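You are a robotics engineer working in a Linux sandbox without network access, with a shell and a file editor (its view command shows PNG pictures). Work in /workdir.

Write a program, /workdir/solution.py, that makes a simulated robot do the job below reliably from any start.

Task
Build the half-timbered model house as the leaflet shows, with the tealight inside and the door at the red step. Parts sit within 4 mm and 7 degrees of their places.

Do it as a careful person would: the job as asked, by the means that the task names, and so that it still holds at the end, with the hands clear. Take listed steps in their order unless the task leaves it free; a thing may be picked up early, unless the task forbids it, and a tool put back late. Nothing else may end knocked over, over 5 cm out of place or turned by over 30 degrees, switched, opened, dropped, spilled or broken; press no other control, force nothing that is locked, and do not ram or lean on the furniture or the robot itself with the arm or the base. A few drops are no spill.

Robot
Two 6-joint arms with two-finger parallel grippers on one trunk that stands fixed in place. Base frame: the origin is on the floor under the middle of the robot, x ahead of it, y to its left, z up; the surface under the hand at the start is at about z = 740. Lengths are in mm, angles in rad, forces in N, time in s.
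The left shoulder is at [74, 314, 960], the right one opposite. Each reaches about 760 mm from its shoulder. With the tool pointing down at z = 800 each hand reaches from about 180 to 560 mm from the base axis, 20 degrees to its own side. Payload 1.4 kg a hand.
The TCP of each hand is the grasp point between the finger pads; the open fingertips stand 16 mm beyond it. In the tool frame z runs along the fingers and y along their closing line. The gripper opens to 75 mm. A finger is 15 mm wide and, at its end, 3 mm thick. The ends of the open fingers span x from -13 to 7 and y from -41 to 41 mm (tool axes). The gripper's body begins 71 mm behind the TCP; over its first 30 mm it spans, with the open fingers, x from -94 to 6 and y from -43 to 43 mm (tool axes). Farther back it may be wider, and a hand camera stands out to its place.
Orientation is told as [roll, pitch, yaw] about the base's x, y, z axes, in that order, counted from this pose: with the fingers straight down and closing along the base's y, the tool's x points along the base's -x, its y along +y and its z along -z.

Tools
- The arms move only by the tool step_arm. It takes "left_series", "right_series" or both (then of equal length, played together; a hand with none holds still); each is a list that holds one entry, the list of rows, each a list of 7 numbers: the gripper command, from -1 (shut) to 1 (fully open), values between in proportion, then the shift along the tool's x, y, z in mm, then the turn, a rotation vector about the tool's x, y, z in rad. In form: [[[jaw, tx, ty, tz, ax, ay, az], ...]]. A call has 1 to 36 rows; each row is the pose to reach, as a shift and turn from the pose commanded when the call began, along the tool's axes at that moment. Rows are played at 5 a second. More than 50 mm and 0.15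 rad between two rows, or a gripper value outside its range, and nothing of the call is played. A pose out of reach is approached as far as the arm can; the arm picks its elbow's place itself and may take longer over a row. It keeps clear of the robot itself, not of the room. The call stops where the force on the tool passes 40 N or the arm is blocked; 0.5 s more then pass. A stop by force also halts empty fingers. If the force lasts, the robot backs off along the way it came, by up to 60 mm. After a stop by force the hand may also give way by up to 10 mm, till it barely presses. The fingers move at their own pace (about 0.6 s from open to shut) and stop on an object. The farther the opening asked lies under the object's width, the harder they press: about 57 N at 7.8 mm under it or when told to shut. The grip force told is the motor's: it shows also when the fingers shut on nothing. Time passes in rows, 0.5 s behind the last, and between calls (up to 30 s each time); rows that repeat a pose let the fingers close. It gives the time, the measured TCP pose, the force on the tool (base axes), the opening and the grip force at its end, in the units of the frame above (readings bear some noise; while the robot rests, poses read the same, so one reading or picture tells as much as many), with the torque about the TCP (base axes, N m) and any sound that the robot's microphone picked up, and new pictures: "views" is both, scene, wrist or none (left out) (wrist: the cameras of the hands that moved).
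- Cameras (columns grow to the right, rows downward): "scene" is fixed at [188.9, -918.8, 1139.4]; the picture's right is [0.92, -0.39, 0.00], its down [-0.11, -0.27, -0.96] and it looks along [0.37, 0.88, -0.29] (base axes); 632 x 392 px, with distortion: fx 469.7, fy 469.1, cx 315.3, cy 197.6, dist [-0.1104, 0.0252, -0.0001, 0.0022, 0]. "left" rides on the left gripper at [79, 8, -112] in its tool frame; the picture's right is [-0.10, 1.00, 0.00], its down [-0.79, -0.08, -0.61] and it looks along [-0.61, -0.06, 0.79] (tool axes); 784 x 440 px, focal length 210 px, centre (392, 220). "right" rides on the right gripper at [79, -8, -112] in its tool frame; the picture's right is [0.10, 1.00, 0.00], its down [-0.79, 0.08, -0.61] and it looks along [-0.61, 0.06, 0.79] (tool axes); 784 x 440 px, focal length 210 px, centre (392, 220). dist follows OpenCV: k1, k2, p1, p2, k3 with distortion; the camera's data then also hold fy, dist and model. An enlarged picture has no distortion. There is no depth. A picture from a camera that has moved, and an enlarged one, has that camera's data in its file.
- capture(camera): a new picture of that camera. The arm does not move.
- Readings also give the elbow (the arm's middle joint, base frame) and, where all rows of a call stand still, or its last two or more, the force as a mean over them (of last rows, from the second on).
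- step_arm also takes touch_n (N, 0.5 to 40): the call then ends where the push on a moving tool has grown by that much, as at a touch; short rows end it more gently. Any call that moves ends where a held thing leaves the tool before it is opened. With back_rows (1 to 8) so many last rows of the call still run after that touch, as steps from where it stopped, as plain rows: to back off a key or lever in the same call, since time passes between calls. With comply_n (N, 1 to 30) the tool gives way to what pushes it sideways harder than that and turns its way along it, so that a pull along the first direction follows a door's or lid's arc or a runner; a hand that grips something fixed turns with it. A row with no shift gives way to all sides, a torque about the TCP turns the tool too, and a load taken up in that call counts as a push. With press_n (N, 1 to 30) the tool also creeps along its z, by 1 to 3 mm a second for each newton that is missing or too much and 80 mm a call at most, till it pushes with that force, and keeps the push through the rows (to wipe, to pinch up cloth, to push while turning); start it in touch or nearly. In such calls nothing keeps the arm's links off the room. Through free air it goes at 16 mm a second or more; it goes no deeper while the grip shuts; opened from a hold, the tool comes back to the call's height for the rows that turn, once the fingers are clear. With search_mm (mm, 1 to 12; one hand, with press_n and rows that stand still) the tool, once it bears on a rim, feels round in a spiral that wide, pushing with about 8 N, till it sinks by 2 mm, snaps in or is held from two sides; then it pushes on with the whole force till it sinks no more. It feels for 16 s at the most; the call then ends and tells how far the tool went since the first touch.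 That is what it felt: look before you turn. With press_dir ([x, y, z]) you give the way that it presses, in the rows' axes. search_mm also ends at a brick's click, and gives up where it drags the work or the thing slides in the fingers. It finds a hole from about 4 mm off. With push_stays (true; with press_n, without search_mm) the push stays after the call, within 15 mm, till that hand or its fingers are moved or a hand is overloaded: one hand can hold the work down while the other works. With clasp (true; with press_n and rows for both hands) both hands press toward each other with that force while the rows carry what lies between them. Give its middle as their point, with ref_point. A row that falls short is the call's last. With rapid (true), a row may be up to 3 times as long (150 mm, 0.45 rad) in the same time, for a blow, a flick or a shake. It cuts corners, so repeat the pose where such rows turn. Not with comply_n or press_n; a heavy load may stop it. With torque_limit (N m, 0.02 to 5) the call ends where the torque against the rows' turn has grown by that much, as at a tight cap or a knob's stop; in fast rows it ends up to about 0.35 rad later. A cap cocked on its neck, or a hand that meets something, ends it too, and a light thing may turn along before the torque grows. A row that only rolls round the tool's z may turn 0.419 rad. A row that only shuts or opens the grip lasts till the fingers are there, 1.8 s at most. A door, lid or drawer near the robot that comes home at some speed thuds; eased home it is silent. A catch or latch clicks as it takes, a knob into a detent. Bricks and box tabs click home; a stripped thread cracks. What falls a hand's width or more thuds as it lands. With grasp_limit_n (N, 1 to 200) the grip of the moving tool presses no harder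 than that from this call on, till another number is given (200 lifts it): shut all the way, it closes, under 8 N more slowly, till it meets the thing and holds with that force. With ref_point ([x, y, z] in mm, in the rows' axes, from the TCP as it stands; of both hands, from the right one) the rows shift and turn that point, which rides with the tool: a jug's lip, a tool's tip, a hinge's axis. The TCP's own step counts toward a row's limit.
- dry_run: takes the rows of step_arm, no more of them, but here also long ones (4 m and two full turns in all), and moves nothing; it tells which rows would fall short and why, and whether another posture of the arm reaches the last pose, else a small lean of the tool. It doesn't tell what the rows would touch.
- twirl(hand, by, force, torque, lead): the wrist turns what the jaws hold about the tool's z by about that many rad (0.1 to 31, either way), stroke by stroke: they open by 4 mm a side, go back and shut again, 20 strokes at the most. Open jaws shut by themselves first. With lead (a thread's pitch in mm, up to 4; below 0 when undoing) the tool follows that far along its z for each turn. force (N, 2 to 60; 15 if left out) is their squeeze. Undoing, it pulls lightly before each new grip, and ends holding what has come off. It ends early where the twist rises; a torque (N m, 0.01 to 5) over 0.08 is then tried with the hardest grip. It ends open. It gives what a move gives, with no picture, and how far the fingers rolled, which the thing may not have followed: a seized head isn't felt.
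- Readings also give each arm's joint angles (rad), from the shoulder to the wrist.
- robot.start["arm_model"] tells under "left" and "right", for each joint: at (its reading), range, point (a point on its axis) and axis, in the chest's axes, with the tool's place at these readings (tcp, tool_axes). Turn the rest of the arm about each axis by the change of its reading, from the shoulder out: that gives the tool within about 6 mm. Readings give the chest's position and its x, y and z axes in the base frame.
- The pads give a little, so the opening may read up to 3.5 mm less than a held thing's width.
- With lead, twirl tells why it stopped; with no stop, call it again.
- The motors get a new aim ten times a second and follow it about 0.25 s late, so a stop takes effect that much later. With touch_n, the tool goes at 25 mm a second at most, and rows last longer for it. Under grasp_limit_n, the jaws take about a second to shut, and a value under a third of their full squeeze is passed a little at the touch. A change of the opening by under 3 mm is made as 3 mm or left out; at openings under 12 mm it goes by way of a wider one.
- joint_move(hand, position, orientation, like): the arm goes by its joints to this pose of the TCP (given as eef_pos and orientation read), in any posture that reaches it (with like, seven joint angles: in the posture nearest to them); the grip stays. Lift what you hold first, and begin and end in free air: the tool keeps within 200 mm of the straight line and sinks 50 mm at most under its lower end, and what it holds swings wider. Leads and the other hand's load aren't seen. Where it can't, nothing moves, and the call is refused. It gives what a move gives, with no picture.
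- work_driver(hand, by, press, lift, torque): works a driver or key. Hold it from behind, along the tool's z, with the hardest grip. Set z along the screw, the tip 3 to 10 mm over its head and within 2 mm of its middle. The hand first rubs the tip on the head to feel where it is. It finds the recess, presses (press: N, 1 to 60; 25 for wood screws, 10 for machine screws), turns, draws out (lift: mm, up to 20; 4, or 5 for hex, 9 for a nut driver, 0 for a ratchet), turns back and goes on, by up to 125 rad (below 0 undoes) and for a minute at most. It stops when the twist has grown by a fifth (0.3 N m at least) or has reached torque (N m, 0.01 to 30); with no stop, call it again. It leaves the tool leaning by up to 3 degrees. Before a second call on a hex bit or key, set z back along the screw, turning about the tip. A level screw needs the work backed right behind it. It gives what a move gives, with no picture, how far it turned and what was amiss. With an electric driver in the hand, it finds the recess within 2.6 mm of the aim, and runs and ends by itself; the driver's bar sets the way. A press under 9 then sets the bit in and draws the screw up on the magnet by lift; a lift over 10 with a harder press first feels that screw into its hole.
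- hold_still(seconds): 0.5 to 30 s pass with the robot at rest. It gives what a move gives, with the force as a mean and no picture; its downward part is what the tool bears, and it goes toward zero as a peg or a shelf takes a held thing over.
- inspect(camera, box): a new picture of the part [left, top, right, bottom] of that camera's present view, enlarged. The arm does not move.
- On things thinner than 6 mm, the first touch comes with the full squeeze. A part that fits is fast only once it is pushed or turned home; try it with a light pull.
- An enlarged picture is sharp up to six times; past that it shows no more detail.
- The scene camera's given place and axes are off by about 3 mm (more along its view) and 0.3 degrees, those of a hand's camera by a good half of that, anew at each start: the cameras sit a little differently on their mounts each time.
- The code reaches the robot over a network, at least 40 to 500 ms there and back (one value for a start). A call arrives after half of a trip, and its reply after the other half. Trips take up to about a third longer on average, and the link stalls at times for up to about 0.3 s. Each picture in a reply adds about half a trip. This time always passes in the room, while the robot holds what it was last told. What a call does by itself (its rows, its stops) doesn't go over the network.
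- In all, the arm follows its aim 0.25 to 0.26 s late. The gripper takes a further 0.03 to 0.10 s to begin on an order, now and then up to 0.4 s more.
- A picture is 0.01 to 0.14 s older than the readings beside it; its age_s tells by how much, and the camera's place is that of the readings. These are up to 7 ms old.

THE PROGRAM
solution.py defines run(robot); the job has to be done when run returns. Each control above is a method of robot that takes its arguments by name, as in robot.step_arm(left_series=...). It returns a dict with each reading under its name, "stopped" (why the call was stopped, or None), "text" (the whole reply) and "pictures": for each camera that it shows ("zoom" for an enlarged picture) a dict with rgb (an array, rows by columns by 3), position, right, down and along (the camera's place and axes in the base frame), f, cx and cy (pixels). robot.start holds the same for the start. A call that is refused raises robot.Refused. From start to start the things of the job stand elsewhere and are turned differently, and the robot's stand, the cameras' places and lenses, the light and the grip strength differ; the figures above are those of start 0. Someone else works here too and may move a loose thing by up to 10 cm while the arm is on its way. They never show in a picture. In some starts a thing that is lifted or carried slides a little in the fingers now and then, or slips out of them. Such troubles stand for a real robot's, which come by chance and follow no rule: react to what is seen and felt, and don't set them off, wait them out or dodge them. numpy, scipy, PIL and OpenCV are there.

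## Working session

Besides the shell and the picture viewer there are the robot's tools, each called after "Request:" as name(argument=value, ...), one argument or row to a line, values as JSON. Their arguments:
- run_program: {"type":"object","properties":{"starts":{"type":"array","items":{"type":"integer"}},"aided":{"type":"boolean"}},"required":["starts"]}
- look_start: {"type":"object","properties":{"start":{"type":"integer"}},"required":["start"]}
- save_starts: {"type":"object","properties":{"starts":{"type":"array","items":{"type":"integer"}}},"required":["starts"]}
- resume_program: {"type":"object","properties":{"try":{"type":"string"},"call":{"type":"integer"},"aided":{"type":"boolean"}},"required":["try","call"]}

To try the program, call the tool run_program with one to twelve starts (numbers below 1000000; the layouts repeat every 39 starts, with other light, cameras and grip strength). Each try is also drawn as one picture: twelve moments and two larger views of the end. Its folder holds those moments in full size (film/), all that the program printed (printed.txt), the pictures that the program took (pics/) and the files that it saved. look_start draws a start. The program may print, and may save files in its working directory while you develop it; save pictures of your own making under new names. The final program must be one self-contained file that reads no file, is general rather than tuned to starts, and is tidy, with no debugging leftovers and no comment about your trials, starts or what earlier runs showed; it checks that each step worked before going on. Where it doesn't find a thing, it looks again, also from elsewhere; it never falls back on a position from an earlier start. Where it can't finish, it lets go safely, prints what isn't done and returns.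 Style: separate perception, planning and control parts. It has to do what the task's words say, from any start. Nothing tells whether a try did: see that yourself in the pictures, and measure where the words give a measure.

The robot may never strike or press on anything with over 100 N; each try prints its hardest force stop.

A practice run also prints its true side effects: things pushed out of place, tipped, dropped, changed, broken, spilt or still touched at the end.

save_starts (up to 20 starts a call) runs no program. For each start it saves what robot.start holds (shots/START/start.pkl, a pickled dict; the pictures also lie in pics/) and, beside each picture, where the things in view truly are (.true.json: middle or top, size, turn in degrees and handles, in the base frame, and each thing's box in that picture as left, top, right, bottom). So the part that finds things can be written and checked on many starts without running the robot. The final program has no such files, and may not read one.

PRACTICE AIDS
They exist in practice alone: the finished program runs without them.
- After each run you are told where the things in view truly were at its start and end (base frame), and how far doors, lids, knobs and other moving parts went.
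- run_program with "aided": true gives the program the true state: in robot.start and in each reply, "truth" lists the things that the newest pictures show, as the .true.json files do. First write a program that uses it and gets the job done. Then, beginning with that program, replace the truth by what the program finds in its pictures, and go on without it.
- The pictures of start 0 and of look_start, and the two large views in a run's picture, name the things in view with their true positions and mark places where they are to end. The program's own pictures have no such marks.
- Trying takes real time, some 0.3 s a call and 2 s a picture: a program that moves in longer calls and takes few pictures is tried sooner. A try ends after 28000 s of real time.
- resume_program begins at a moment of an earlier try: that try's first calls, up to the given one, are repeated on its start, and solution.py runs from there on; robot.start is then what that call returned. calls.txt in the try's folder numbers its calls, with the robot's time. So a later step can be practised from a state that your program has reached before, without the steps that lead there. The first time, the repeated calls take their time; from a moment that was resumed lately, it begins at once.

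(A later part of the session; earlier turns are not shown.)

```bash
cd /workdir && cat src/50_room.py src/55_plan.py
```

```text
# ======================================================================
# Planning: keeping clear of things
# ======================================================================

TRAVEL_GAP = 15.0
LINK_GAP = 55.0
NEAR = 10.0  # clearances beyond this are all as good
PILLAR = Shape([prism(circle(65, sides=8), -110, 130, HAND)])
JOINT_WEIGHTS = np.array([450.0, 450.0, 350.0, 250.0, 200.0, 150.0])  # mm of travel for one rad


def raise_to_top(heights, shape, place):
    """Raises a height map to the top of a shape."""
    for solid in shape.solids:
        corners = apply(place, solid.corners)
        (i0, j0), (i1, j1) = cells_of(corners.min(0) - CELL), cells_of(corners.max(0) + CELL) + 1
        normals = solid.planes[:, :3] @ place[:3, :3].T
        offsets = solid.planes[:, 3] + normals @ place[:3, 3] + 0.55 * CELL * np.hypot(*normals[:, :2].T)
        rise = np.where(np.abs(normals[:, 2]) < 1e-6, 1e-6, normals[:, 2])
        levels = (offsets - MAP_POINTS[i0:i1, j0:j1] @ normals[:, :2].T) / rise
        top = levels[..., rise > 0].min(-1, initial=corners[:, 2].max())
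        bottom = levels[..., rise < 0].max(-1, initial=corners[:, 2].min())
        heights[i0:i1, j0:j1] = np.maximum(heights[i0:i1, j0:j1], np.where(top >= bottom, top, 0))


def probe_depth(probing, probed, places):
    """How near the edges of one shape, at these poses in another's frame, come to that other."""
    points = apply(places, probing.probes).reshape(-1, 3)
    points = points[((points > probed.low - NEAR) & (points < probed.high + NEAR)).all(1)]
    return probed.depths(points).min() if len(points) else NEAR


def clearance(movers, tools, bodies):
    """How near shapes that ride on the tool come to the bodies, over these poses of the tool."""
    least = NEAR
    for shape, inner in movers:
        places = tools @ inner
        corners = apply(places, shape.corners)
        low, high = corners.min((0, 1)) - NEAR, corners.max((0, 1)) + NEAR
        for body in bodies:
            if (body.low < high).all() and (body.high > low).all():
                within = body.back @ places
                least = min(least, probe_depth(shape, body.shape, within), probe_depth(body.shape, shape, inverse(within)))
                if least < 0:
                    return least
    return least


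def cover_of(movers):
    return np.vstack([apply(inner, shape.cover) for shape, inner in movers])


class Body:
    """A shape that stands still."""

    def __init__(self, shape, place):
        self.shape, self.place, self.back = shape, place, inverse(place)
        corners = apply(place, shape.corners)
        self.low, self.high = corners.min(0), corners.max(0)


class Room:
    """What one arm has to keep clear of: exactly near things, and by height maps on the way."""

    def __init__(self, hand, floor, bodies, heights=None):
        self.hand, self.floor, self.bodies = hand, floor, bodies
        self.heights = floor.copy() if heights is None else heights
        for body in bodies if heights is None else ():
            raise_to_top(self.heights, body.shape, body.place)

    def including(self, body):
        heights = self.heights.copy()
        raise_to_top(heights, body.shape, body.place)
        return Room(self.hand, self.floor, self.bodies + [body], heights)

    def hand_ceiling(self):
        heights = self.heights.copy()
        raise_to_top(heights, PILLAR, pose(arm_base(self.hand.side)))
        return cv2.dilate(heights, disc(TRAVEL_GAP)) + TRAVEL_GAP

    def link_ceiling(self):
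        return cv2.dilate(self.heights, disc(LINK_GAP)) + LINK_GAP

    def link_headroom(self, points):
        balls = link_balls(points)
        return (balls[..., 2] - look_up(self.link_ceiling, balls)).min(-1)

    def headroom(self, q, cover):
        """How far the arm, and these points on its tool, stay above what travel has to clear."""
        points, _, tools = chain(q, self.hand.side)
        moved = apply(tools, cover)
        return np.minimum((moved[..., 2] - look_up(self.hand_ceiling, moved)).min(-1), self.link_headroom(points))

    def floor_clearance(self, movers, tools):
        moved = apply(tools, cover_of(movers))
        corners = apply(tools, np.vstack([apply(inner, shape.corners) for shape, inner in movers]))
        return min((moved[..., 2] - look_up(self.floor, moved)).min(), corners[..., 2].min() - TABLE_Z)

    def way_to_free_air(self, tool, guided, direction, cover, least):
        """Offsets that lead the tool by a guided shift, and then along a direction, into free air."""
        first = np.linspace(0, 1, 2 + int(np.linalg.norm(guided) / 15))[:, None] * guided
        offsets = np.vstack([first, guided + np.arange(6, 220, 6)[:, None] * direction])
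        q = joints_for(shifted(tool, offsets), self.hand.side)
        within = np.cumprod(joint_room(self.hand.reading_for(q)) > 0).sum()
        earliest = len(first) - 1 + int(np.ceil(least / 6))
        if within <= earliest:
            return None
        free = np.flatnonzero(self.headroom(q[earliest:within], cover) >= 0)
        if not len(free) or self.link_headroom(chain(q[0], self.hand.side)[0]) < -8:
            return None
        return offsets[:earliest + free[0] + 1], len(first) - 1

    def route(self, start, goal, cover):
        """Corners of a path in joint angles, and how deep it dips below the travel clearance."""
        allowance = np.minimum(self.headroom(np.array([start, goal]), cover), 0)

        def dip(a, b):
            q = np.linspace(a, b, int(np.linalg.norm((b - a) * JOINT_WEIGHTS) / 12) + 2)
            from_ends = np.linalg.norm((q[:, None] - [start, goal]) * JOINT_WEIGHTS, axis=2)
            return max(0.0, (np.where(from_ends < 50, allowance, 0).min(1) - self.headroom(q, cover)).max() - 1)

        if dip(start, goal) == 0:
            return [start, goal], 0.0
        rng = np.random.default_rng(0)
        shares = np.clip(rng.uniform(-0.4, 1.4, (260, 1)), 0, 1)
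        jitter = rng.normal(size=(260, 6)) * [0.15, 0.2, 0.3, 0.3, 0.15, 0.2] + [0, -0.35, 0.1, 0.05, 0, 0]
        nodes = np.clip(start + shares * (goal - start) + jitter * rng.uniform(0.2, 1.5, (260, 1)),
                        JOINT_LOW + 0.1, JOINT_HIGH - 0.1)
        nodes = np.vstack([start, goal, nodes[self.headroom(nodes, cover) > 10][:70]])
        lengths = np.linalg.norm((nodes[:, None] - nodes) * JOINT_WEIGHTS, axis=2) + 40
        dips = {}
        while True:
            previous = dijkstra(lengths, indices=1, return_predecessors=True)[1]
            path = [0]
            while path[-1] != 1:
                path.append(previous[path[-1]])
            edges = [tuple(sorted(edge)) for edge in zip(path, path[1:])]
            fresh = [edge for edge in edges if edge not in dips]
            for i, j in fresh:
                dips[i, j] = dip(nodes[i], nodes[j])
                lengths[i, j] = lengths[j, i] = lengths[i, j] + 400 * dips[i, j]
            if not fresh or len(dips) > 500:
                return list(nodes[path]), max(dips[edge] for edge in edges)
# ======================================================================
# Planning: which hand takes a part how, and the ways to and from it
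# ======================================================================

LEANS = np.r_[-70:-40:5, -40:40:10, 40:71:5] * DEG
SLACK_TURNS = np.array([-45, -30, -15, 15, 30, 45]) * DEG  # the closing fingers turn a loose part
SLACK_TILTS = np.array([-9, -6, -3, 3, 6, 9]) * DEG  # a racked part gives way in its slot
REGRASP_COST = 2.5
ENTRY_GAP = 3.0
HAND_CORNERS = np.vstack([PALM.corners, CAMERA_MOUNT.corners])


class Goal:
    """A pose for a part on a support (None: the table), which guides it over the given depth."""

    def __init__(self, support, place, depth, final=False):
        self.support, self.place, self.depth, self.final = support, place, depth, final

    @property
    def pose(self):
        return self.place if self.support is None else self.support.pose @ self.place

    def variants(self, kind):
        return [Goal(self.support, self.place @ turn, self.depth, self.final) for turn in kind.turns]


class Grips:
    """Ways to hold a kind of part: the tool's poses in the part's frame, with widths and costs."""

    def __init__(self, kind):
        rows = [(point, angle - np.pi / 2 + flip, lean, width, cost + 0.7 * (lean / (45 * DEG)) ** 2)
                for point, angle, width, cost in kind.holds for flip in (0, np.pi) for lean in LEANS]
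        self.pads, rolls, leans, self.widths, self.costs = (np.array(column, float) for column in zip(*rows))
        turns = rot_z(rolls) @ rot_y(leans) @ FINGERS_DOWN
        self.tools = pose(self.pads - PAD * turns[:, :, 2], turns)
        self.usual = (np.round(leans / DEG) % 10 == 0) & (self.costs - 0.7 * (leans / (45 * DEG)) ** 2 < 0.39)


grips_for = functools.cache(Grips)


def guided_depth(thing):
    """How far a thing has to be drawn out of where it is."""
    if thing.support is None:
        return 0.0
    return thing.kind.depth if thing.support.kind is PLINTH else RACK_DEPTH


def posture_costs(hand, tools, margin=0.0):
    """The cost of reaching each tool pose; infinite where the arm can't."""
    q = joints_for(tools, hand.side)
    costs = np.full(q.shape[:-1], np.inf)
    near = joint_room(q) > -0.12
    q = q[near]
    room = joint_room(q - hand.error_at(q)) - margin
    costs[near] = np.where(room > 0, 1.5 * np.maximum(1 - room / 0.4, 0) ** 2 + 0.4 * (q[:, 4] - np.pi / 2) ** 2, np.inf)
    return costs


def free_height(depth):
    """About how far a part that is guided over this depth has to rise to be carried off."""
    return depth + (45 if depth > 50 else 18)


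def station_costs(room, tools, ways, depth):
    """Rough costs of working at these tool poses, with a part that is guided along the ways."""
    costs = posture_costs(room.hand, shifted(tools, ways * free_height(depth)))
    near = np.isfinite(costs)
    corners = apply(tools[near], HAND_CORNERS)
    clear = (corners[..., 2] - look_up(room.heights, corners)).min(-1) > 0
    costs[near] = np.where(clear, (costs[near] + posture_costs(room.hand, tools[near])) / 2, np.inf)
    return costs


def tightness(distance, least):
    return np.inf if distance < least else 1.5 * max(0.0, 1 - distance / NEAR) ** 2


class Leg:
    """Corners of a way from a station into free air, as shifts of the tool, and the hand's opening on it."""

    def __init__(self, cost=np.inf, corners=(), opening=FULL_OPENING):
        self.cost, self.corners, self.opening = cost, corners, opening


def empty_leg(room, part, tool, openings):
    """The best way for the open hand to a part that stands in the room, or away from it."""
    across = tool[:3, 1]
    upward = unit(UP - across * across[2])
    directions = [-tool[:3, 2]] + ([upward] if upward @ tool[:3, 2] > -0.97 else [])
    best, crowded = Leg(), room.including(part)
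    for (opening, cost), direction in itertools.product(openings, directions):
        movers = hand_bodies(opening)
        way = cost < best.cost and crowded.way_to_free_air(tool, np.zeros(3), direction, cover_of(movers), 30)
        if not way:
            continue
        tools = shifted(tool, way[0][1::2])
        cost += np.linalg.norm(way[0][-1]) / 400
        cost += tightness(min(room.floor_clearance(movers[2:], tools), clearance(movers[2:], tools, crowded.bodies)), 3.5)
        if cost < best.cost and min(room.floor_clearance(movers[:2], tools), clearance(movers[:2], tools, [part])) > 0.4:
            cost += tightness(clearance(movers[:2], tools, room.bodies), 2.0)
            if cost < best.cost:
                best = Leg(cost, [way[0][-1]], opening)
    return best


def laden_leg(room, kind, grip, width, tool, depth):
    """The best way for a hand with a part in it between free air and the part's seat."""
    held = [(kind.hull, inverse(grip))]
    movers = hand_bodies(width)
    out = (tool @ inverse(grip))[:3, 2] if depth else UP
    home = unit((arm_base(room.hand.side) - tool[:3, 3]) * [1, 1, 0])
    guided = out * (depth + ENTRY_GAP)
    for cost, direction in ((0.0, out), (0.2, unit(UP + 0.5 * home)), (0.4, unit(UP + 1.5 * home))):
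        way = room.way_to_free_air(tool, guided, direction, cover_of(movers + held), 10)
        if not way:
            continue
        offsets, entry = way
        tools = shifted(tool, offsets)
        if clearance(held, tools[entry::2], room.bodies) < 1.2:
            continue
        cost += tightness(min(room.floor_clearance(movers[2:], tools[:1]), clearance(movers[2:], tools[::2], room.bodies)), 3.5)
        cost += tightness(clearance(movers[:2], tools[::2], room.bodies), 2.0)
        if np.isfinite(cost):
            return Leg(cost, [guided, offsets[-1]], width)
    return Leg()


class Taking:
    """A hand takes a part: the grip that it ends with, and the tool's pose on the part as it lies."""

    def __init__(self, room, kind, place, depth, grip, station, width, cost):
        self.hand, self.grip, self.station, self.width = room.hand, grip, station, width
        tool = place @ station
        slack = gap(grip, station)[1]
        gaps = (FULL_OPENING,) if slack > 12 * DEG else (24, 14)
        self.approach = empty_leg(room, Body(kind.hull, place), tool,
                                  [(min(width + extra, FULL_OPENING), 0.6 * k) for k, extra in enumerate(gaps)])
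        self.lift = laden_leg(room, kind, grip, width, tool, depth) if np.isfinite(self.approach.cost) else Leg()
        self.cost = cost + self.approach.cost + self.lift.cost


class Setting:
    """A hand sets a part down at a goal."""

    def __init__(self, room, kind, goal, grip, width, cost=0.0):
        self.hand, self.goal = room.hand, goal
        tool = goal.pose @ grip
        self.entry = laden_leg(room, kind, grip, width, tool, goal.depth)
        openings = [(min(width + extra, FULL_OPENING), 0.4 * k) for k, extra in enumerate((18, 11))]
        self.retreat = empty_leg(room, Body(kind.hull, goal.pose), tool, openings) if np.isfinite(self.entry.cost) else Leg()
        self.cost = cost + self.entry.cost + self.retreat.cost


class Takings:
    """All ways for one hand to take a part that lies at a given pose, checked only when asked for."""

    def __init__(self, room, kind, place, depth, slack=True):
        self.room, self.kind, self.place, self.depth = room, kind, place, depth
        self.grips = grips = grips_for(kind)
        tweaks = [(np.eye(3), 0.0)]
        if slack and depth == 0 and len(kind.turns) < 4:
            tweaks += [(rot_exp(place[2, :3] * angle), 1.5 + abs(angle) / (15 * DEG)) for angle in SLACK_TURNS]
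        elif slack and depth == RACK_DEPTH:
            along = np.cross(grips.tools[:, :3, 1], UP)
            tweaks += [(Rotation.from_rotvec(along * angle).as_matrix(), 0.3 + (angle / (4.5 * DEG)) ** 2) for angle in SLACK_TILTS]
        self.stations = np.array([turned_about(grips.tools, grips.pads, turn) for turn, _ in tweaks])
        self.rough = station_costs(room, place @ self.stations, place[:3, 2] if depth else UP, depth)
        self.rough += grips.costs + np.array([cost for _, cost in tweaks])[:, None]
        self.costs = self.rough.min(0)
        self.checked = {}

    def check(self, number):
        """The best real taking with this grip; its cost replaces the rough one."""
        if number not in self.checked:
            grips = self.grips
            tries = [Taking(self.room, self.kind, self.place, self.depth, grips.tools[number], self.stations[k, number],
                            grips.widths[number], self.rough[k, number])
                     for k in np.argsort(self.rough[:, number])[:2] if np.isfinite(self.rough[k, number])]
            self.checked[number] = min(tries, key=lambda each: each.cost)
            self.costs[number] = self.checked[number].cost
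        return self.checked[number]

    def least_cost(self, most=6):
        for _ in range(most):
            if np.isinf(self.costs.min()) or self.costs.argmin() in self.checked:
                break
            self.check(self.costs.argmin())
        return min((each.cost for each in self.checked.values()), default=np.inf)


class Settings:
    """All ways for one hand to set a part down at a goal, checked only when asked for."""

    def __init__(self, room, kind, goal, wanted=slice(None)):
        self.room, self.kind, self.goals, self.grips = room, kind, goal.variants(kind), grips_for(kind)
        tools = np.array([each.pose for each in self.goals])[:, None] @ self.grips.tools[wanted]
        self.costs = np.full((len(self.goals), len(self.grips.tools)), np.inf)
        self.costs[:, wanted] = station_costs(room, tools, goal.pose[:3, 2], goal.depth)
        self.checked = {}

    def check(self, turn, number):
        if (turn, number) not in self.checked:
            self.checked[turn, number] = Setting(self.room, self.kind, self.goals[turn], self.grips.tools[number],
                                                 self.grips.widths[number], self.costs[turn, number])
            self.costs[turn, number] = self.checked[turn, number].cost
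        return self.checked[turn, number]


class Transfer:
    def __init__(self, taking=None, setting=None):
        self.taking, self.setting, self.thing = taking, setting, None
        self.cost = np.inf if taking is None else taking.cost + setting.cost


def rough_cost(pairs):
    return min((takings.costs + settings.costs).min() for takings, settings in pairs)


def best_transfer(pairs, most=60, limit=np.inf):
    """The cheapest transfer among pairs of takings and settings of the same hand."""
    best = Transfer()
    for _ in range(most):
        totals = [takings.costs + settings.costs for takings, settings in pairs]
        pick = int(np.argmin([total.min() for total in totals]))
        if totals[pick].min() >= min(best.cost - 0.5, limit):
            break
        (takings, settings), (turn, number) = pairs[pick], np.unravel_index(totals[pick].argmin(), totals[pick].shape)
        if np.isfinite(takings.check(number).cost):
            best = min(best, Transfer(takings.check(number), settings.check(turn, number)), key=lambda each: each.cost)
    return best


class Planner:
    def __init__(self, world, ground):
        self.world, self.ground = world, ground
        self.waiting = {}  # for each hand, the joint angles at which it waits while the other works

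    def standing(self, without=()):
        """The robot's stand and the things, but for some; those in a hand or lost don't count."""
        return [Body(STAND, np.eye(4))] + [Body(thing.kind.hull, thing.pose) for thing in self.world.things
                                           if thing not in without and thing.support not in self.world.hands and thing.known]

    def free_table(self, bodies, overhang):
        """How far each cell of the map lies from these bodies, from foreign things and from the table's edge."""
        return np.minimum(distance_within(Room(None, self.ground.heights, bodies).heights <= TABLE_Z),
                          self.ground.inland + overhang)

    def room(self, hand, without=(), other_joints=None):
        """The room for one hand, without some things."""
        other, = (each for each in self.world.hands if each is not hand)
        points, _, tool = chain(self.waiting[other] if other_joints is None else other_joints, other.side)
        bodies = self.standing(without) + [Body(PILLAR, pose(arm_base(other.side)))]
        bodies += [Body(shape, tool @ inner) for shape, inner in hand_bodies(FULL_OPENING)]
        bodies += [Body(LINK_BALL, pose(centre)) for centre in link_balls(points)]
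        return Room(hand, self.ground.heights, bodies)

    def takings(self, thing):
        return [Takings(self.room(hand, [thing]), thing.kind, thing.pose, guided_depth(thing)) for hand in self.world.hands]

    @staticmethod
    def pairs(all_takings, goal):
        return [(takings, Settings(takings.room, takings.kind, goal, np.isfinite(takings.costs))) for takings in all_takings]

    def next_transfer(self, things, goals):
        """Which of the like things to move next, toward which of the goals, and how."""
        takings = [self.takings(thing) for thing in things]
        pairs = [[self.pairs(each, goal) for goal in goals] for each in takings]
        rough = np.minimum([[rough_cost(each) for each in row] for row in pairs], 20)
        matched = sorted(zip(*linear_sum_assignment(rough ** 2)), key=lambda match: rough[match])
        best = (np.inf, None, None, None)
        for i, j in matched:
            transfer = best_transfer(pairs[i][j], limit=best[0])
            if transfer.cost < best[0]:
                best = transfer.cost, things[i], goals[j], transfer
            if best[0] < 2 * REGRASP_COST:
                return best[1:]
        for i, j in matched:
            cost, transfer = self.regrasp(things[i], takings[i], goals[j], best[0])
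            if cost < best[0]:
                return things[i], goals[j], transfer
        return best[1:]

    def rests_for(self, thing, bodies):
        """Goals at which a part can be left standing for a new grip."""
        kind = thing.kind
        racks = [(rack, place) for rack in self.world.things for racked, place in RACKED.get(rack.kind, ())
                 if np.allclose(racked.hull.high[:2], kind.hull.high[:2]) and kind.depth == racked.depth]
        if racks:
            turns = np.arange(2) * np.pi / 2 if kind.stand else [0]
            goals = [Goal(rack, place @ pose(rotation=rot_z(turn)), RACK_DEPTH) for rack, place in racks for turn in turns
                     if all(gap(rider.place, place)[0] > 15 for rider in self.world.riders(rack) if rider is not thing)]
            return goals + [Goal(each.support, each.place @ pose(rotation=rot_z(np.pi)), each.depth)
                            for each in goals if len(kind.turns) == 1]
        rng = np.random.default_rng(0)
        places = pose(np.c_[rng.uniform((200, -520), (560, 520), (1500, 2)), np.full(1500, TABLE_Z + kind.stand)],
                      rot_z(rng.uniform(-np.pi, np.pi, 1500)))
        points = apply(places, kind.hull.cover)
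        free = self.free_table(bodies, 10)
        return [Goal(None, place, 0.0) for place in places[look_up(free, points).min(1) > 22][:120]]

    def regrasp(self, thing, takings, goal, limit=np.inf):
        """The cost of reaching a goal by way of a rest, and the transfer to that rest."""
        kind = thing.kind
        for each in takings:
            for number in np.argsort(each.costs)[:25]:
                if np.isfinite(each.costs[number]) and sum(np.isfinite(t.cost) for t in each.checked.values()) < 8:
                    each.check(number)
            each.costs[[number not in each.checked for number in range(len(each.costs))]] = np.inf
        finals = [Settings(each.room, kind, goal) for each in takings]
        options = []
        for rest in self.rests_for(thing, self.standing([thing])):
            first = self.pairs(takings, rest)
            if rough_cost(first) < limit:
                second = [(Takings(each.room, kind, rest.pose, rest.depth, False), each) for each in finals]
                options.append((rough_cost(first) + rough_cost(second) + REGRASP_COST, first, second))
        best = limit, Transfer()
        for rough, first, second in sorted(options, key=lambda option: option[0])[:12]:
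            if rough > best[0] - 1.5:
                break
            there = best_transfer(first, 12)
            cost = there.cost + REGRASP_COST + (best_transfer(second, 20).cost if there.cost < best[0] else 0)
            if cost < best[0]:
                best = cost, there
        return best

    def clearing(self, thing, kept_free):
        """A transfer that takes a part off some room that is needed, to where it is easy to take again."""
        takings = self.takings(thing)
        later = [each.room.including(kept_free[-1]) for each in takings]
        options = [self.pairs(takings, rest) for rest in self.rests_for(thing, self.standing([thing]) + kept_free)]
        best = Transfer()
        for pairs in sorted(options, key=rough_cost)[:12]:
            transfer = best_transfer(pairs, 12)
            if transfer.cost < best.cost:
                transfer.cost += min(Takings(room, thing.kind, transfer.setting.goal.pose, 0.0, False).least_cost() for room in later)
                best = min(best, transfer, key=lambda each: each.cost)
        best.thing = thing
        return best if np.isfinite(best.cost) else None

    def setting_for(self, hand, thing, goals):
        """The best way to set down a held thing as it now sits in the fingers."""
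        room, grip = self.room(hand), inverse(thing.place)
        costs = [station_costs(room, (goal.pose @ grip)[None], goal.pose[:3, 2], goal.depth)[0] for goal in goals]
        tries = [Setting(room, thing.kind, goals[k], grip, hand.opening, costs[k])
                 for k in np.argsort(costs)[:8] if np.isfinite(costs[k])]
        return min((each for each in tries if np.isfinite(each.cost)), key=lambda each: each.cost, default=None)
```

```bash
cd /workdir && cat src/56_shove.py src/57_site.py src/60_control.py
```

```text
# ======================================================================
# Planning: shoving a thing over the table with the shut fingertips
# ======================================================================

SHOVE_LENGTHS = (40.0, 85.0)
SHOVE_SHARES = np.linspace(0, 1, 7)
SHOVE_GAP = 4.0  # from the fingertips to the wall before they push
YAW_STEPS = 48
TIPS = np.vstack([finger.outline[finger.outline[:, 2] > -35][::2, :3] for finger in FINGERS.values()])
SHOVE_TURNS = np.array([rot_y(-lean * DEG) @ rot_x(tilt * DEG) @ rot_z(roll * DEG) @ FINGERS_DOWN
                        for lean in range(-10, 71, 10) for tilt in (-20, 0, 20) for roll in range(-90, 91, 45)])


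class Shoves:
    """Where each shove takes a kind of thing, in its own frame: positions as complex numbers, and yaws."""

    def __init__(self, kind):
        rows = [(point, heading, wall, length) for point, heading, wall in kind.shoves for length in SHOVE_LENGTHS]
        self.points, self.headings, self.walls, self.lengths = (np.array(column, float) for column in zip(*rows))
        radius = 0.85 * np.linalg.norm(kind.hull.high[:2])  # at which the table's friction acts
        contacts, ways = self.points[:, 0] + 1j * self.points[:, 1], np.exp(1j * self.headings)
        spins = (contacts.conj() * ways).imag / radius ** 2 + 1e-9
        self.yaws = np.outer(spins * self.lengths / np.abs(ways + 1j * spins * contacts), SHOVE_SHARES)
        self.spots = (ways / (1j * spins))[:, None] * (np.exp(1j * self.yaws) - 1)

    def path(self, number):
        spots = self.spots[number]
        return pose(np.c_[spots.real, spots.imag, 0 * SHOVE_SHARES], rot_z(self.yaws[number]))


shoves_for = functools.cache(Shoves)


class Shove:
    """One hand's shove. The thing's path and the tool's poses are given in the thing's first frame."""

    def __init__(self, hand, thing, number, tools, tip, approach, retreat):
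        shoves = shoves_for(thing.kind)
        self.hand, self.thing, self.path, self.on_top = hand, thing, shoves.path(number), shoves.walls[number] == 0
        self.tools, self.tip, self.approach, self.retreat = tools, tip, approach, retreat


def shove_tools(hand, thing, number):
    """For each turn of the tool: its poses along a shove, the same drawn back from the wall, and its touching point."""
    shoves = shoves_for(thing.kind)
    path, wall = thing.pose @ shoves.path(number), shoves.walls[number]
    contacts = apply(path, shoves.points[number])
    ways = path[:, :3, :3] @ rot_z(shoves.headings[number])[:, 0]
    outward = contacts[0] - arm_base(hand.side)
    turns = rot_z(np.arctan2(outward[1], outward[0])) @ SHOVE_TURNS
    points = TIPS @ np.swapaxes(turns, 1, 2)
    lowest = points[..., 2].min(1)
    ahead = np.where(points[..., 2] < lowest[:, None] + max(wall, 0.7), points @ ways[0] * (wall > 0), -np.inf)
    touching = ahead > ahead.max(1, keepdims=True) - 1
    touch = (points * touching[..., None]).sum(1) / touching.sum(1)[:, None]
    tools = pose(contacts[:, None] - np.c_[touch[:, :2], lowest], turns)
    return tools, shifted(tools, 1.5 * UP - SHOVE_GAP * (wall > 0) * ways[:, None]), np.einsum("ni,nij->nj", touch, turns)


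def rough_shove_costs(room, tools):
    costs = np.maximum(station_costs(room, tools[0], UP, 0), station_costs(room, tools[-1], UP, 0))
    return costs + 1.5 * (1 + tools[0, :, 2, 2]) / (1 - np.cos(45 * DEG))


def hand_for_shove(rooms, thing, number):
    """The best way to carry out a shove; None if neither hand can."""
    options = []
    for room in rooms:
        tools, apart, tips = shove_tools(room.hand, thing, number)
        costs = rough_shove_costs(room, tools)
        options += [(costs[k], room, tools[:, k], apart[:, k], tips[k]) for k in np.flatnonzero(np.isfinite(costs))]
    for _, room, tools, apart, tip in sorted(options, key=lambda option: option[0])[:8]:
        if min(clearance(hand_bodies(0), tools, room.bodies), room.floor_clearance(hand_bodies(0)[2:], tools)) > 5:
            places = thing.pose @ shoves_for(thing.kind).path(number)
            legs = [empty_leg(room, Body(thing.kind.hull, places[k]), apart[k], [(0.0, 0.0)]) for k in (0, -1)]
            if np.isfinite(legs[0].cost + legs[1].cost):
                return Shove(room.hand, thing, number, inverse(thing.pose) @ np.r_[apart[:1], tools[1:]], tip, *legs)
    return None


class Leeway:
    """How much room a kind of thing has on the table, at each position and yaw."""

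    def __init__(self, free, kind):
        corners = cv2.convexHull(np.float32(kind.hull.corners[:, :2]))[:, 0] @ (1, 1j)
        rim = np.concatenate([np.linspace(a, b, int(abs(b - a) / 16) + 2) for a, b in zip(corners, np.roll(corners, 1))])
        size, maps = int(np.abs(rim).max() / CELL) + 1, []
        for yaw in np.arange(YAW_STEPS) * 2 * np.pi / YAW_STEPS:
            cells, kernel = np.round(rim * np.exp(1j * yaw) / CELL) + size * (1 + 1j), np.zeros((2 * size + 1,) * 2, np.uint8)
            kernel[cells.real.astype(int), cells.imag.astype(int)] = 1
            maps.append(cv2.erode(np.uint8(np.minimum(free, 255)), kernel))
        self.maps = np.array(maps)

    def at(self, spots, yaws):
        cells = cells_of(np.stack([spots.real, spots.imag], -1))
        steps = np.rint(yaws * YAW_STEPS / (2 * np.pi)).astype(int) % YAW_STEPS
        return self.maps[steps, cells[..., 0], cells[..., 1]].astype(float)


class Outcomes:
    """Places to which a few shoves bring a thing, each with its effort and the shoves that lead there."""

    def __init__(self, thing, leeway, firsts, rounds, region):
        shoves, self.thing = shoves_for(thing.kind), thing
        spots, yaws = np.array([complex(*thing.pose[:2, 3])]), np.array([yaw_of(thing.pose)])
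        efforts, self.routes = np.zeros(1), np.full((1, rounds), -1)
        least_gap, frontier = min(leeway.at(spots, yaws)[0] - 3, 15), np.zeros(1, int)
        for step in range(rounds):
            parents, numbers = (grid.ravel() for grid in np.meshgrid(frontier, firsts if step == 0 else range(len(shoves.spots))))
            new_spots = spots[parents, None] + np.exp(1j * yaws[parents, None]) * shoves.spots[numbers, 2::2]
            new_yaws = yaws[parents, None] + shoves.yaws[numbers, 2::2]
            gaps = leeway.at(new_spots, new_yaws).min(1)
            new_efforts = efforts[parents] + 0.5 + shoves.lengths[numbers] / 400 + np.maximum(30 - gaps, 0) / 40
            new_efforts += 1.0 * (shoves.walls[numbers] == 0)
            good = np.flatnonzero((gaps >= least_gap) & region(new_spots[:, -1]))
            good = good[np.argsort(new_efforts[good])]
            known, routes = len(spots), self.routes[parents[good]]
            routes[:, step] = numbers[good]
            spots, yaws, efforts = np.r_[spots, new_spots[good, -1]], np.r_[yaws, new_yaws[good, -1]], np.r_[efforts, new_efforts[good]]
            keys = np.round(spots / 16) + 100 * np.round(yaws % (2 * np.pi) / (8 * DEG))
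            kept = np.sort(np.unique(keys, return_index=True)[1])
            spots, yaws, efforts, self.routes = spots[kept], yaws[kept], efforts[kept], np.r_[self.routes, routes][kept]
            frontier = np.random.default_rng(0).permutation(np.arange(known, len(kept)))[:1200]
        self.places = pose(np.c_[spots.real, spots.imag, np.full(len(spots), thing.pose[2, 3])], rot_z(yaws))
        self.efforts, self.gaps = efforts, leeway.at(spots, yaws)

    def sweep(self, number):
        """The poses through which the thing passes on the way to one of the places."""
        places = [self.thing.pose]
        for shove in self.routes[number][self.routes[number] >= 0]:
            places += list(places[-1] @ shoves_for(self.thing.kind).path(shove)[2::2])
        return np.array(places)


def possible_shoves(rooms, thing):
    return {number: shove for number in range(len(shoves_for(thing.kind).spots))
            if (shove := hand_for_shove(rooms, thing, number))}


def plan_fetch(planner, thing):
    """A shove toward a place where a part is easier to take; None if there is none."""
    if thing.support is not None or thing.pose[2, 2] < 0.99 or not thing.kind.shoves:
        return None
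    rooms = [planner.room(hand, [thing]) for hand in planner.world.hands]
    shoves = possible_shoves(rooms, thing)
    leeway = Leeway(planner.free_table(planner.standing([thing]), 0), thing.kind)
    outcomes = Outcomes(thing, leeway, np.array(list(shoves), int), 2, lambda spots: spots.real > 230)
    reach = np.min([np.hypot(*(outcomes.places[:, :2, 3] - arm_base(room.hand.side)[:2]).T) for room in rooms], 0)
    totals = outcomes.efforts + np.maximum(reach - 560, 0) / 60
    singles = np.flatnonzero(outcomes.routes[:, 1] < 0)
    tried = np.unique(np.r_[0, singles[np.argsort(totals[singles])[:30]], np.argsort(totals + outcomes.efforts * -0.7)[:25]])
    totals = [totals[k] + min(12, *(Takings(room, thing.kind, outcomes.places[k], 0.0).least_cost() for room in rooms))
              for k in tried]
    return shoves.get(outcomes.routes[tried[np.argmin(totals)], 0])
# ======================================================================
# Planning: where the house is built, and where the cameras look from
# ======================================================================

HOUSE_ROOM = Shape([block(-115, 115, -90, 90, 0, 245, WOOD)])
DEMANDING = (PLASTER_PANEL, BRICK_PANEL, WINDOW_PANEL, DOOR_PANEL, FRAME, GABLE, RIDGE, ROOF)
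CLEARING_COST = 3.0


@functools.cache
def seat_tools(kind):
    """For each seat of a kind: the grips with which the hand clears the house, and their tool poses over the seat."""
    grips, bodies, out = grips_for(kind), [], []
    for step in LEAFLET:
        bodies += [Body(each.hull, place) for each, place in step]
        for seat in (place for each, place in step if each is kind):
            others = [body for body in bodies if body.place is not seat]
            ways = [(number, seat @ turn @ grips.tools[number]) for turn in kind.turns for number in np.flatnonzero(grips.usual)]
            numbers, tools = zip(*(way for way in ways
                                   if clearance(hand_bodies(grips.widths[way[0]] + 11), way[1][None], others) > 3))
            out.append((np.array(numbers), shifted(np.array(tools), seat[:3, 2] * (45 if kind is ROOF else free_height(kind.depth)))))
    return out


def site_costs(planner, sites):
    """How hard the house would be to build with the plinth at each site."""
    total = np.zeros(len(sites))
    for kind in DEMANDING:
        things = [thing for thing in planner.world.things if thing.kind is kind and thing.known]
        grips = grips_for(kind)
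        over_table = apply(grips.tools, HAND_CORNERS)[..., 2].min(1) + kind.stand > 6
        anew = np.where(over_table, grips.costs + 2 * REGRASP_COST, np.inf)
        costs = np.full((len(sites), len(seat_tools(kind)), len(things)), 25.0)
        for hand, takings in zip(planner.world.hands, zip(*map(planner.takings, things))):
            taking = np.array([np.minimum(each.costs, anew) for each in takings])
            for seat, (numbers, tools) in enumerate(seat_tools(kind)):
                setting = posture_costs(hand, sites[:, None] @ tools, 0.03)
                costs[:, seat] = np.minimum(costs[:, seat], (1.5 * setting[:, None] + taking[:, numbers]).min(-1))
        total += [matrix[linear_sum_assignment(matrix)].sum() for matrix in costs]
    return total


def best_sites(planner, plinth, shoves, without):
    """Some of the sites that shoves lead to, the best first: each with its cost, its first shove and the way there."""
    leeway = Leeway(planner.free_table(planner.standing([plinth] + without), 25), PLINTH)
    outcomes = Outcomes(plinth, leeway, np.array(list(shoves), int), 7,
                        lambda spots: (spots.real < max(450, plinth.pose[0, 3] + 20)) & (np.abs(spots.imag - 30) < 220))
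    efforts = outcomes.efforts + np.maximum(45 - outcomes.gaps, 0) / 12
    luck = np.random.default_rng(0).gumbel(size=len(efforts))
    tried = np.r_[0, np.argsort(0.7 * efforts + np.abs(outcomes.places[:, 0, 3] - 310) / 25 - luck)[:250]]
    totals = efforts[tried] + site_costs(planner, outcomes.places[tried]) - 1.0 * (tried == 0)
    return [(totals[k], shoves.get(outcomes.routes[tried[k], 0]), outcomes.sweep(tried[k])) for k in np.argsort(totals)[:40]]


def plan_site(planner, plinth):
    """The next step toward a site where the arms reach the whole house: a shove, a transfer that clears the way, or None."""
    shoves = possible_shoves([planner.room(hand, [plinth]) for hand in planner.world.hands], plinth)
    cost, shove, sweep = best_sites(planner, plinth, shoves, [])[0]
    loose = [thing for thing in planner.world.things if thing.support is None and thing.known and thing.kind.holds]
    options = []
    for free_cost, _, way in best_sites(planner, plinth, shoves, loose):
        in_the_way = [thing for thing in loose
                      if clearance([(PLINTH.hull, np.eye(4))], way[1:], [Body(thing.kind.hull, thing.pose)]) < NEAR] if len(way) > 1 else []
        if in_the_way:
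            options.append((free_cost + CLEARING_COST * len(in_the_way), in_the_way, way))
    for free_cost, in_the_way, way in sorted(options, key=lambda option: option[0])[:3]:
        kept_free = [Body(PLINTH.hull, place) for place in way] + [Body(HOUSE_ROOM, way[-1])]
        transfer = free_cost < cost and planner.clearing(in_the_way[0], kept_free)
        if transfer:
            return transfer, way[-1]
    return shove, sweep[-1]


def viewpoint(room, cover, target, distance, elevation, penalty=None, seed=0):
    """Joint angles from which the hand's camera has a free view of a point."""
    hand, rng, count = room.hand, np.random.default_rng(seed), 5000
    distances = distance * rng.uniform(0.8, 1.3, count)
    elevations = np.clip(elevation + rng.normal(0, 0.2, count), 0.25, 1.5)
    aside = rng.uniform((-0.6, 0.1), (0.6, 0.55), (count, 2))  # of the point in the picture, away from the fingers
    toward = rot_z(rng.uniform(-np.pi, np.pi, count)) @ rot_y(np.pi / 2 + elevations)
    turns = toward @ rot_z(np.pi / 2 + rng.normal(0, 0.7, count)) @ rot_y(aside[:, 0]) @ rot_x(-aside[:, 1])
    q = joints_for(pose(target - toward[:, :, 2] * distances[:, None], turns) @ inverse(hand.camera.place), hand.side)
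    costs = 3 * np.log(distances / distance) ** 2 + 3 * (elevations - elevation) ** 2 + 0.3 * (q[:, 4] - np.pi / 2) ** 2
    near = joint_room(q) > 0.2
    q, costs = q[near], costs[near]
    costs += np.linalg.norm((q - hand.joints) * JOINT_WEIGHTS, axis=1) / 1500 + (0 if penalty is None else penalty(q))
    best = np.argsort(costs)[:150]
    best = best[room.headroom(q[best], cover) > 25] if len(best) else best
    return q[best[0]] if len(best) else None


def waiting_joints(room, house):
    """A posture out of the other arm's way, with the house in view."""
    side = room.hand.side

    def in_the_way(q):
        points, _, tools = chain(q, side)
        spots = np.concatenate([points[:, 2:5], apply(tools, HAND_CORNERS), tools[:, None, :3, 3]], 1)
        return np.maximum(300 + side * spots[..., 1].T, 0).max(0) / 30 + np.maximum(tools[:, 0, 3] - 380, 0) / 100

    return viewpoint(room, cover_of(hand_bodies(FULL_OPENING)), apply(house, (0, 0, 80)), 450, 30 * DEG, in_the_way)
# ======================================================================
# Control: moving the soft arms along planned ways
# ======================================================================

ROW_SHIFT, ROW_TURN, MOST_ROWS = 44.0, 0.13, 36
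STIFFNESS = np.array([65.0, 75.0, 70.0, 40.0, 10.0, 10.0]) * 1000  # N mm for one rad
FRICTION = np.array([4.5, 15.0, 9.0, 5.0, 9.0, 8.0]) / 1000  # how far a joint lags its command
SHAKE = np.array([6.0, 16.0, -13.0, 8.0, 10.0, 8.0]) / 1000  # just frees every joint
DYING_SHAKE = np.array([2.2, -2.0, 1.8, -1.6, 1.4, -1.2, 1.0, 0.0])[:, None] * SHAKE


class Trouble(Exception):
    """A step didn't go as planned."""


def read_pose(reply, name):
    return pose(reply[name + "_eef_pos"], Rotation.from_euler("xyz", reply[name + "_orientation"]).as_matrix() @ FINGERS_DOWN)


def paced(path, side, pace):
    """Picks rows from a dense path of joint angles, easing in and out; at pace 1 they are the longest allowed."""
    tools = forward(path, side)
    shifts = np.linalg.norm(np.diff(tools[:, :3, 3], axis=0), axis=1)
    turns = np.linalg.norm(np.diff(tools[:, :3, :3], axis=0), axis=(1, 2)) * ROOT_HALF
    effort = np.r_[0, np.cumsum(np.maximum(shifts / ROW_SHIFT, turns / ROW_TURN) + 1e-9)]
    for count in itertools.count(1):
        steps = np.minimum(pace, 0.35 * np.minimum(np.arange(1, count + 1), np.arange(count, 0, -1)))
        if steps.sum() >= effort[-1]:
            marks = np.cumsum(steps) / steps.sum() * effort[-1]
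            return np.stack([np.interp(marks, effort, column) for column in path.T], 1)


def against_friction(start, rows):
    """Leads each joint by its lag, in the direction in which it is about to move."""
    before, after = np.vstack([start, start, rows])[:len(rows)], np.vstack([rows, rows[-1], rows[-1]])[2:]
    return rows + FRICTION * np.clip((after - before) / (0.3 * FRICTION), -1, 1)


class Arm:
    """Commands one arm. Rows are joint angles as the motors read them; poses are true ones."""

    def __init__(self, robot, world, hand):
        self.robot, self.world, self.hand = robot, world, hand
        self.command, self.command_known = read_pose(robot.start, hand.name), False
        self.jaw, self.sag = FULL_OPENING, np.zeros(3)
        self.take_in(robot.start)

    def take_in(self, reply):
        joints = joints_for(read_pose(reply, self.hand.name), self.hand.side)
        self.world.take_readings(self.hand, joints, reply[self.hand.name + "_width"])

    def take_command(self):
        """Makes the present pose the commanded one, from which all rows count."""
        self.command = forward(self.hand.read_joints, self.hand.side)
        angles = Rotation.from_matrix(self.command[:3, :3] @ FINGERS_DOWN).as_euler("xyz")
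        with contextlib.suppress(self.robot.Refused):
            self.take_in(self.robot.joint_move(hand=self.hand.name, position=self.command[:3, 3].tolist(),
                                               orientation=angles.tolist()))
            self.command_known = True

    def play(self, rows, jaws=None, **options):
        tools = list(shifted(forward(np.asarray(rows), self.hand.side), self.sag))
        jaws = [self.jaw] * len(tools) if jaws is None else list(jaws)
        while tools:
            series, last = [], self.command
            while tools and len(series) < MOST_ROWS and gap(self.command, last)[1] < 2.4:
                share = 1 / max(1.0, *np.divide(gap(last, tools[0]), (49.0, 0.147)))
                self.jaw = jaws[0] if share < 1 else jaws.pop(0)
                last = blend(last, tools[0], share) if share < 1 else tools.pop(0)
                series.append([float(2 * self.jaw / FULL_OPENING - 1), *pose_twist(inverse(self.command) @ last).tolist()])
            reply = self.robot.step_arm(**{self.hand.name + "_series": [series]}, **options)
            self.command = last
            self.take_in(reply)
            if reply["stopped"] or "out of reach" in reply["text"]:
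                self.command, self.command_known = read_pose(reply, self.hand.name), False
                raise Trouble(f"the {self.hand.name} arm stopped: {reply['stopped'] or 'out of reach'}")

    def rows_for(self, tools):
        rows = self.hand.reading_for(joints_for(tools, self.hand.side))
        if joint_room(rows).min() < -0.05:
            raise Trouble(f"the {self.hand.name} arm can't reach that far")
        return rows

    def travel(self, corners, opening=None):
        """Follows a path of true joint angles through free air."""
        if not self.command_known:
            self.take_command()
        path = np.vstack([np.linspace(a, b, 40) for a, b in zip(corners, corners[1:])])
        rows = paced(self.hand.reading_for(path), self.hand.side, 1.0)
        rows = np.vstack([against_friction(self.hand.read_joints, rows), rows[-1]])
        half = len(rows) // 2
        self.play(rows, [self.jaw] * half + [self.jaw if opening is None else opening] * (len(rows) - half))

    def straight_rows(self, tools, pace):
        rows, at = [], self.hand.pose
        for tool in tools:
            path = self.rows_for(np.array([blend(at, tool, share) for share in np.linspace(0, 1, 12)]))
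            rows.append(against_friction(path[0], paced(path, self.hand.side, pace)))
            at = tool
        return np.vstack(rows), path[-1]

    def glide(self, *tools, pace=0.35):
        """Moves the tool along straight lines."""
        rows, end = self.straight_rows(tools, pace)
        self.play(np.vstack([rows, rows[-1], end]))

    def settle(self, tool, point=(0, 0, 0), within=1.0, pace=0.35, tries=3):
        """Brings a point on the tool to rest at its place, shaking the joints free of their friction."""
        rows, end = self.straight_rows([tool], pace)
        for attempt in range(tries):
            lead_in = rows if attempt == 0 and gap(self.hand.pose, tool)[0] > 6 else np.zeros((0, 6))
            self.play(np.vstack([lead_in, end + DYING_SHAKE]))
            miss = apply(tool, point) - apply(self.hand.pose, point)
            self.sag = np.clip(self.sag + 0.2 * miss.clip(-3, 3), -8, 8)
            if np.linalg.norm(miss) < within:
                break

    def lead_for(self, joints, force, point=(0, 0, 0), torque=(0, 0, 0)):
        """How far the commands have to lead the joints for a point on the tool to push with a force."""
        arm = forward(joints, self.hand.side)[:3, :3] @ point
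        return tool_jacobian(joints, self.hand.side).T @ np.r_[force, np.cross(arm, force) + torque] / STIFFNESS

    def press(self, tools, forces, point=(0, 0, 0), shake=1.3):
        """Goes through poses and pushes, one for each row, with shaking joints."""
        rows = self.rows_for(np.array(tools)) + [self.lead_for(self.hand.joints, force, point) for force in forces]
        self.play(np.vstack([rows + shake * SHAKE * (-1.0) ** np.arange(len(rows))[:, None], rows[-1]]))

    def haul(self, tools, drag, radius, lift):
        """Draws a gripped load along a path against its friction, which acts at about this radius."""
        rows = paced(self.rows_for(tools), self.hand.side, 0.25)
        rows = np.vstack([self.hand.read_joints, rows])
        places = forward(rows, self.hand.side)
        shifts = np.diff(places[:, :3, 3], axis=0) * (1, 1, 0)
        spins = np.array([yaw_of(b @ inverse(a)) for a, b in zip(places, places[1:])])
        slips = drag * unit(np.c_[shifts, radius * spins])
        leads = np.array([self.lead_for(row, slip[:3] + lift * UP, torque=radius * slip[3] * UP)
                          for row, slip in zip(rows[1:], slips)])
        ramp = rows[0] + np.linspace(0.25, 1, 4)[:, None] * leads[0]
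        self.play(np.vstack([ramp, against_friction(rows[0], rows[1:]) + leads]))

    def relax(self):
        self.play([self.hand.read_joints])

    def set_jaw(self, opening, **options):
        """Opens or shuts the fingers while the arm stays as it is."""
        row = joints_for(shifted(self.command, -self.sag), self.hand.side)
        self.play([row] * 2, [opening] * 2, **options)
```

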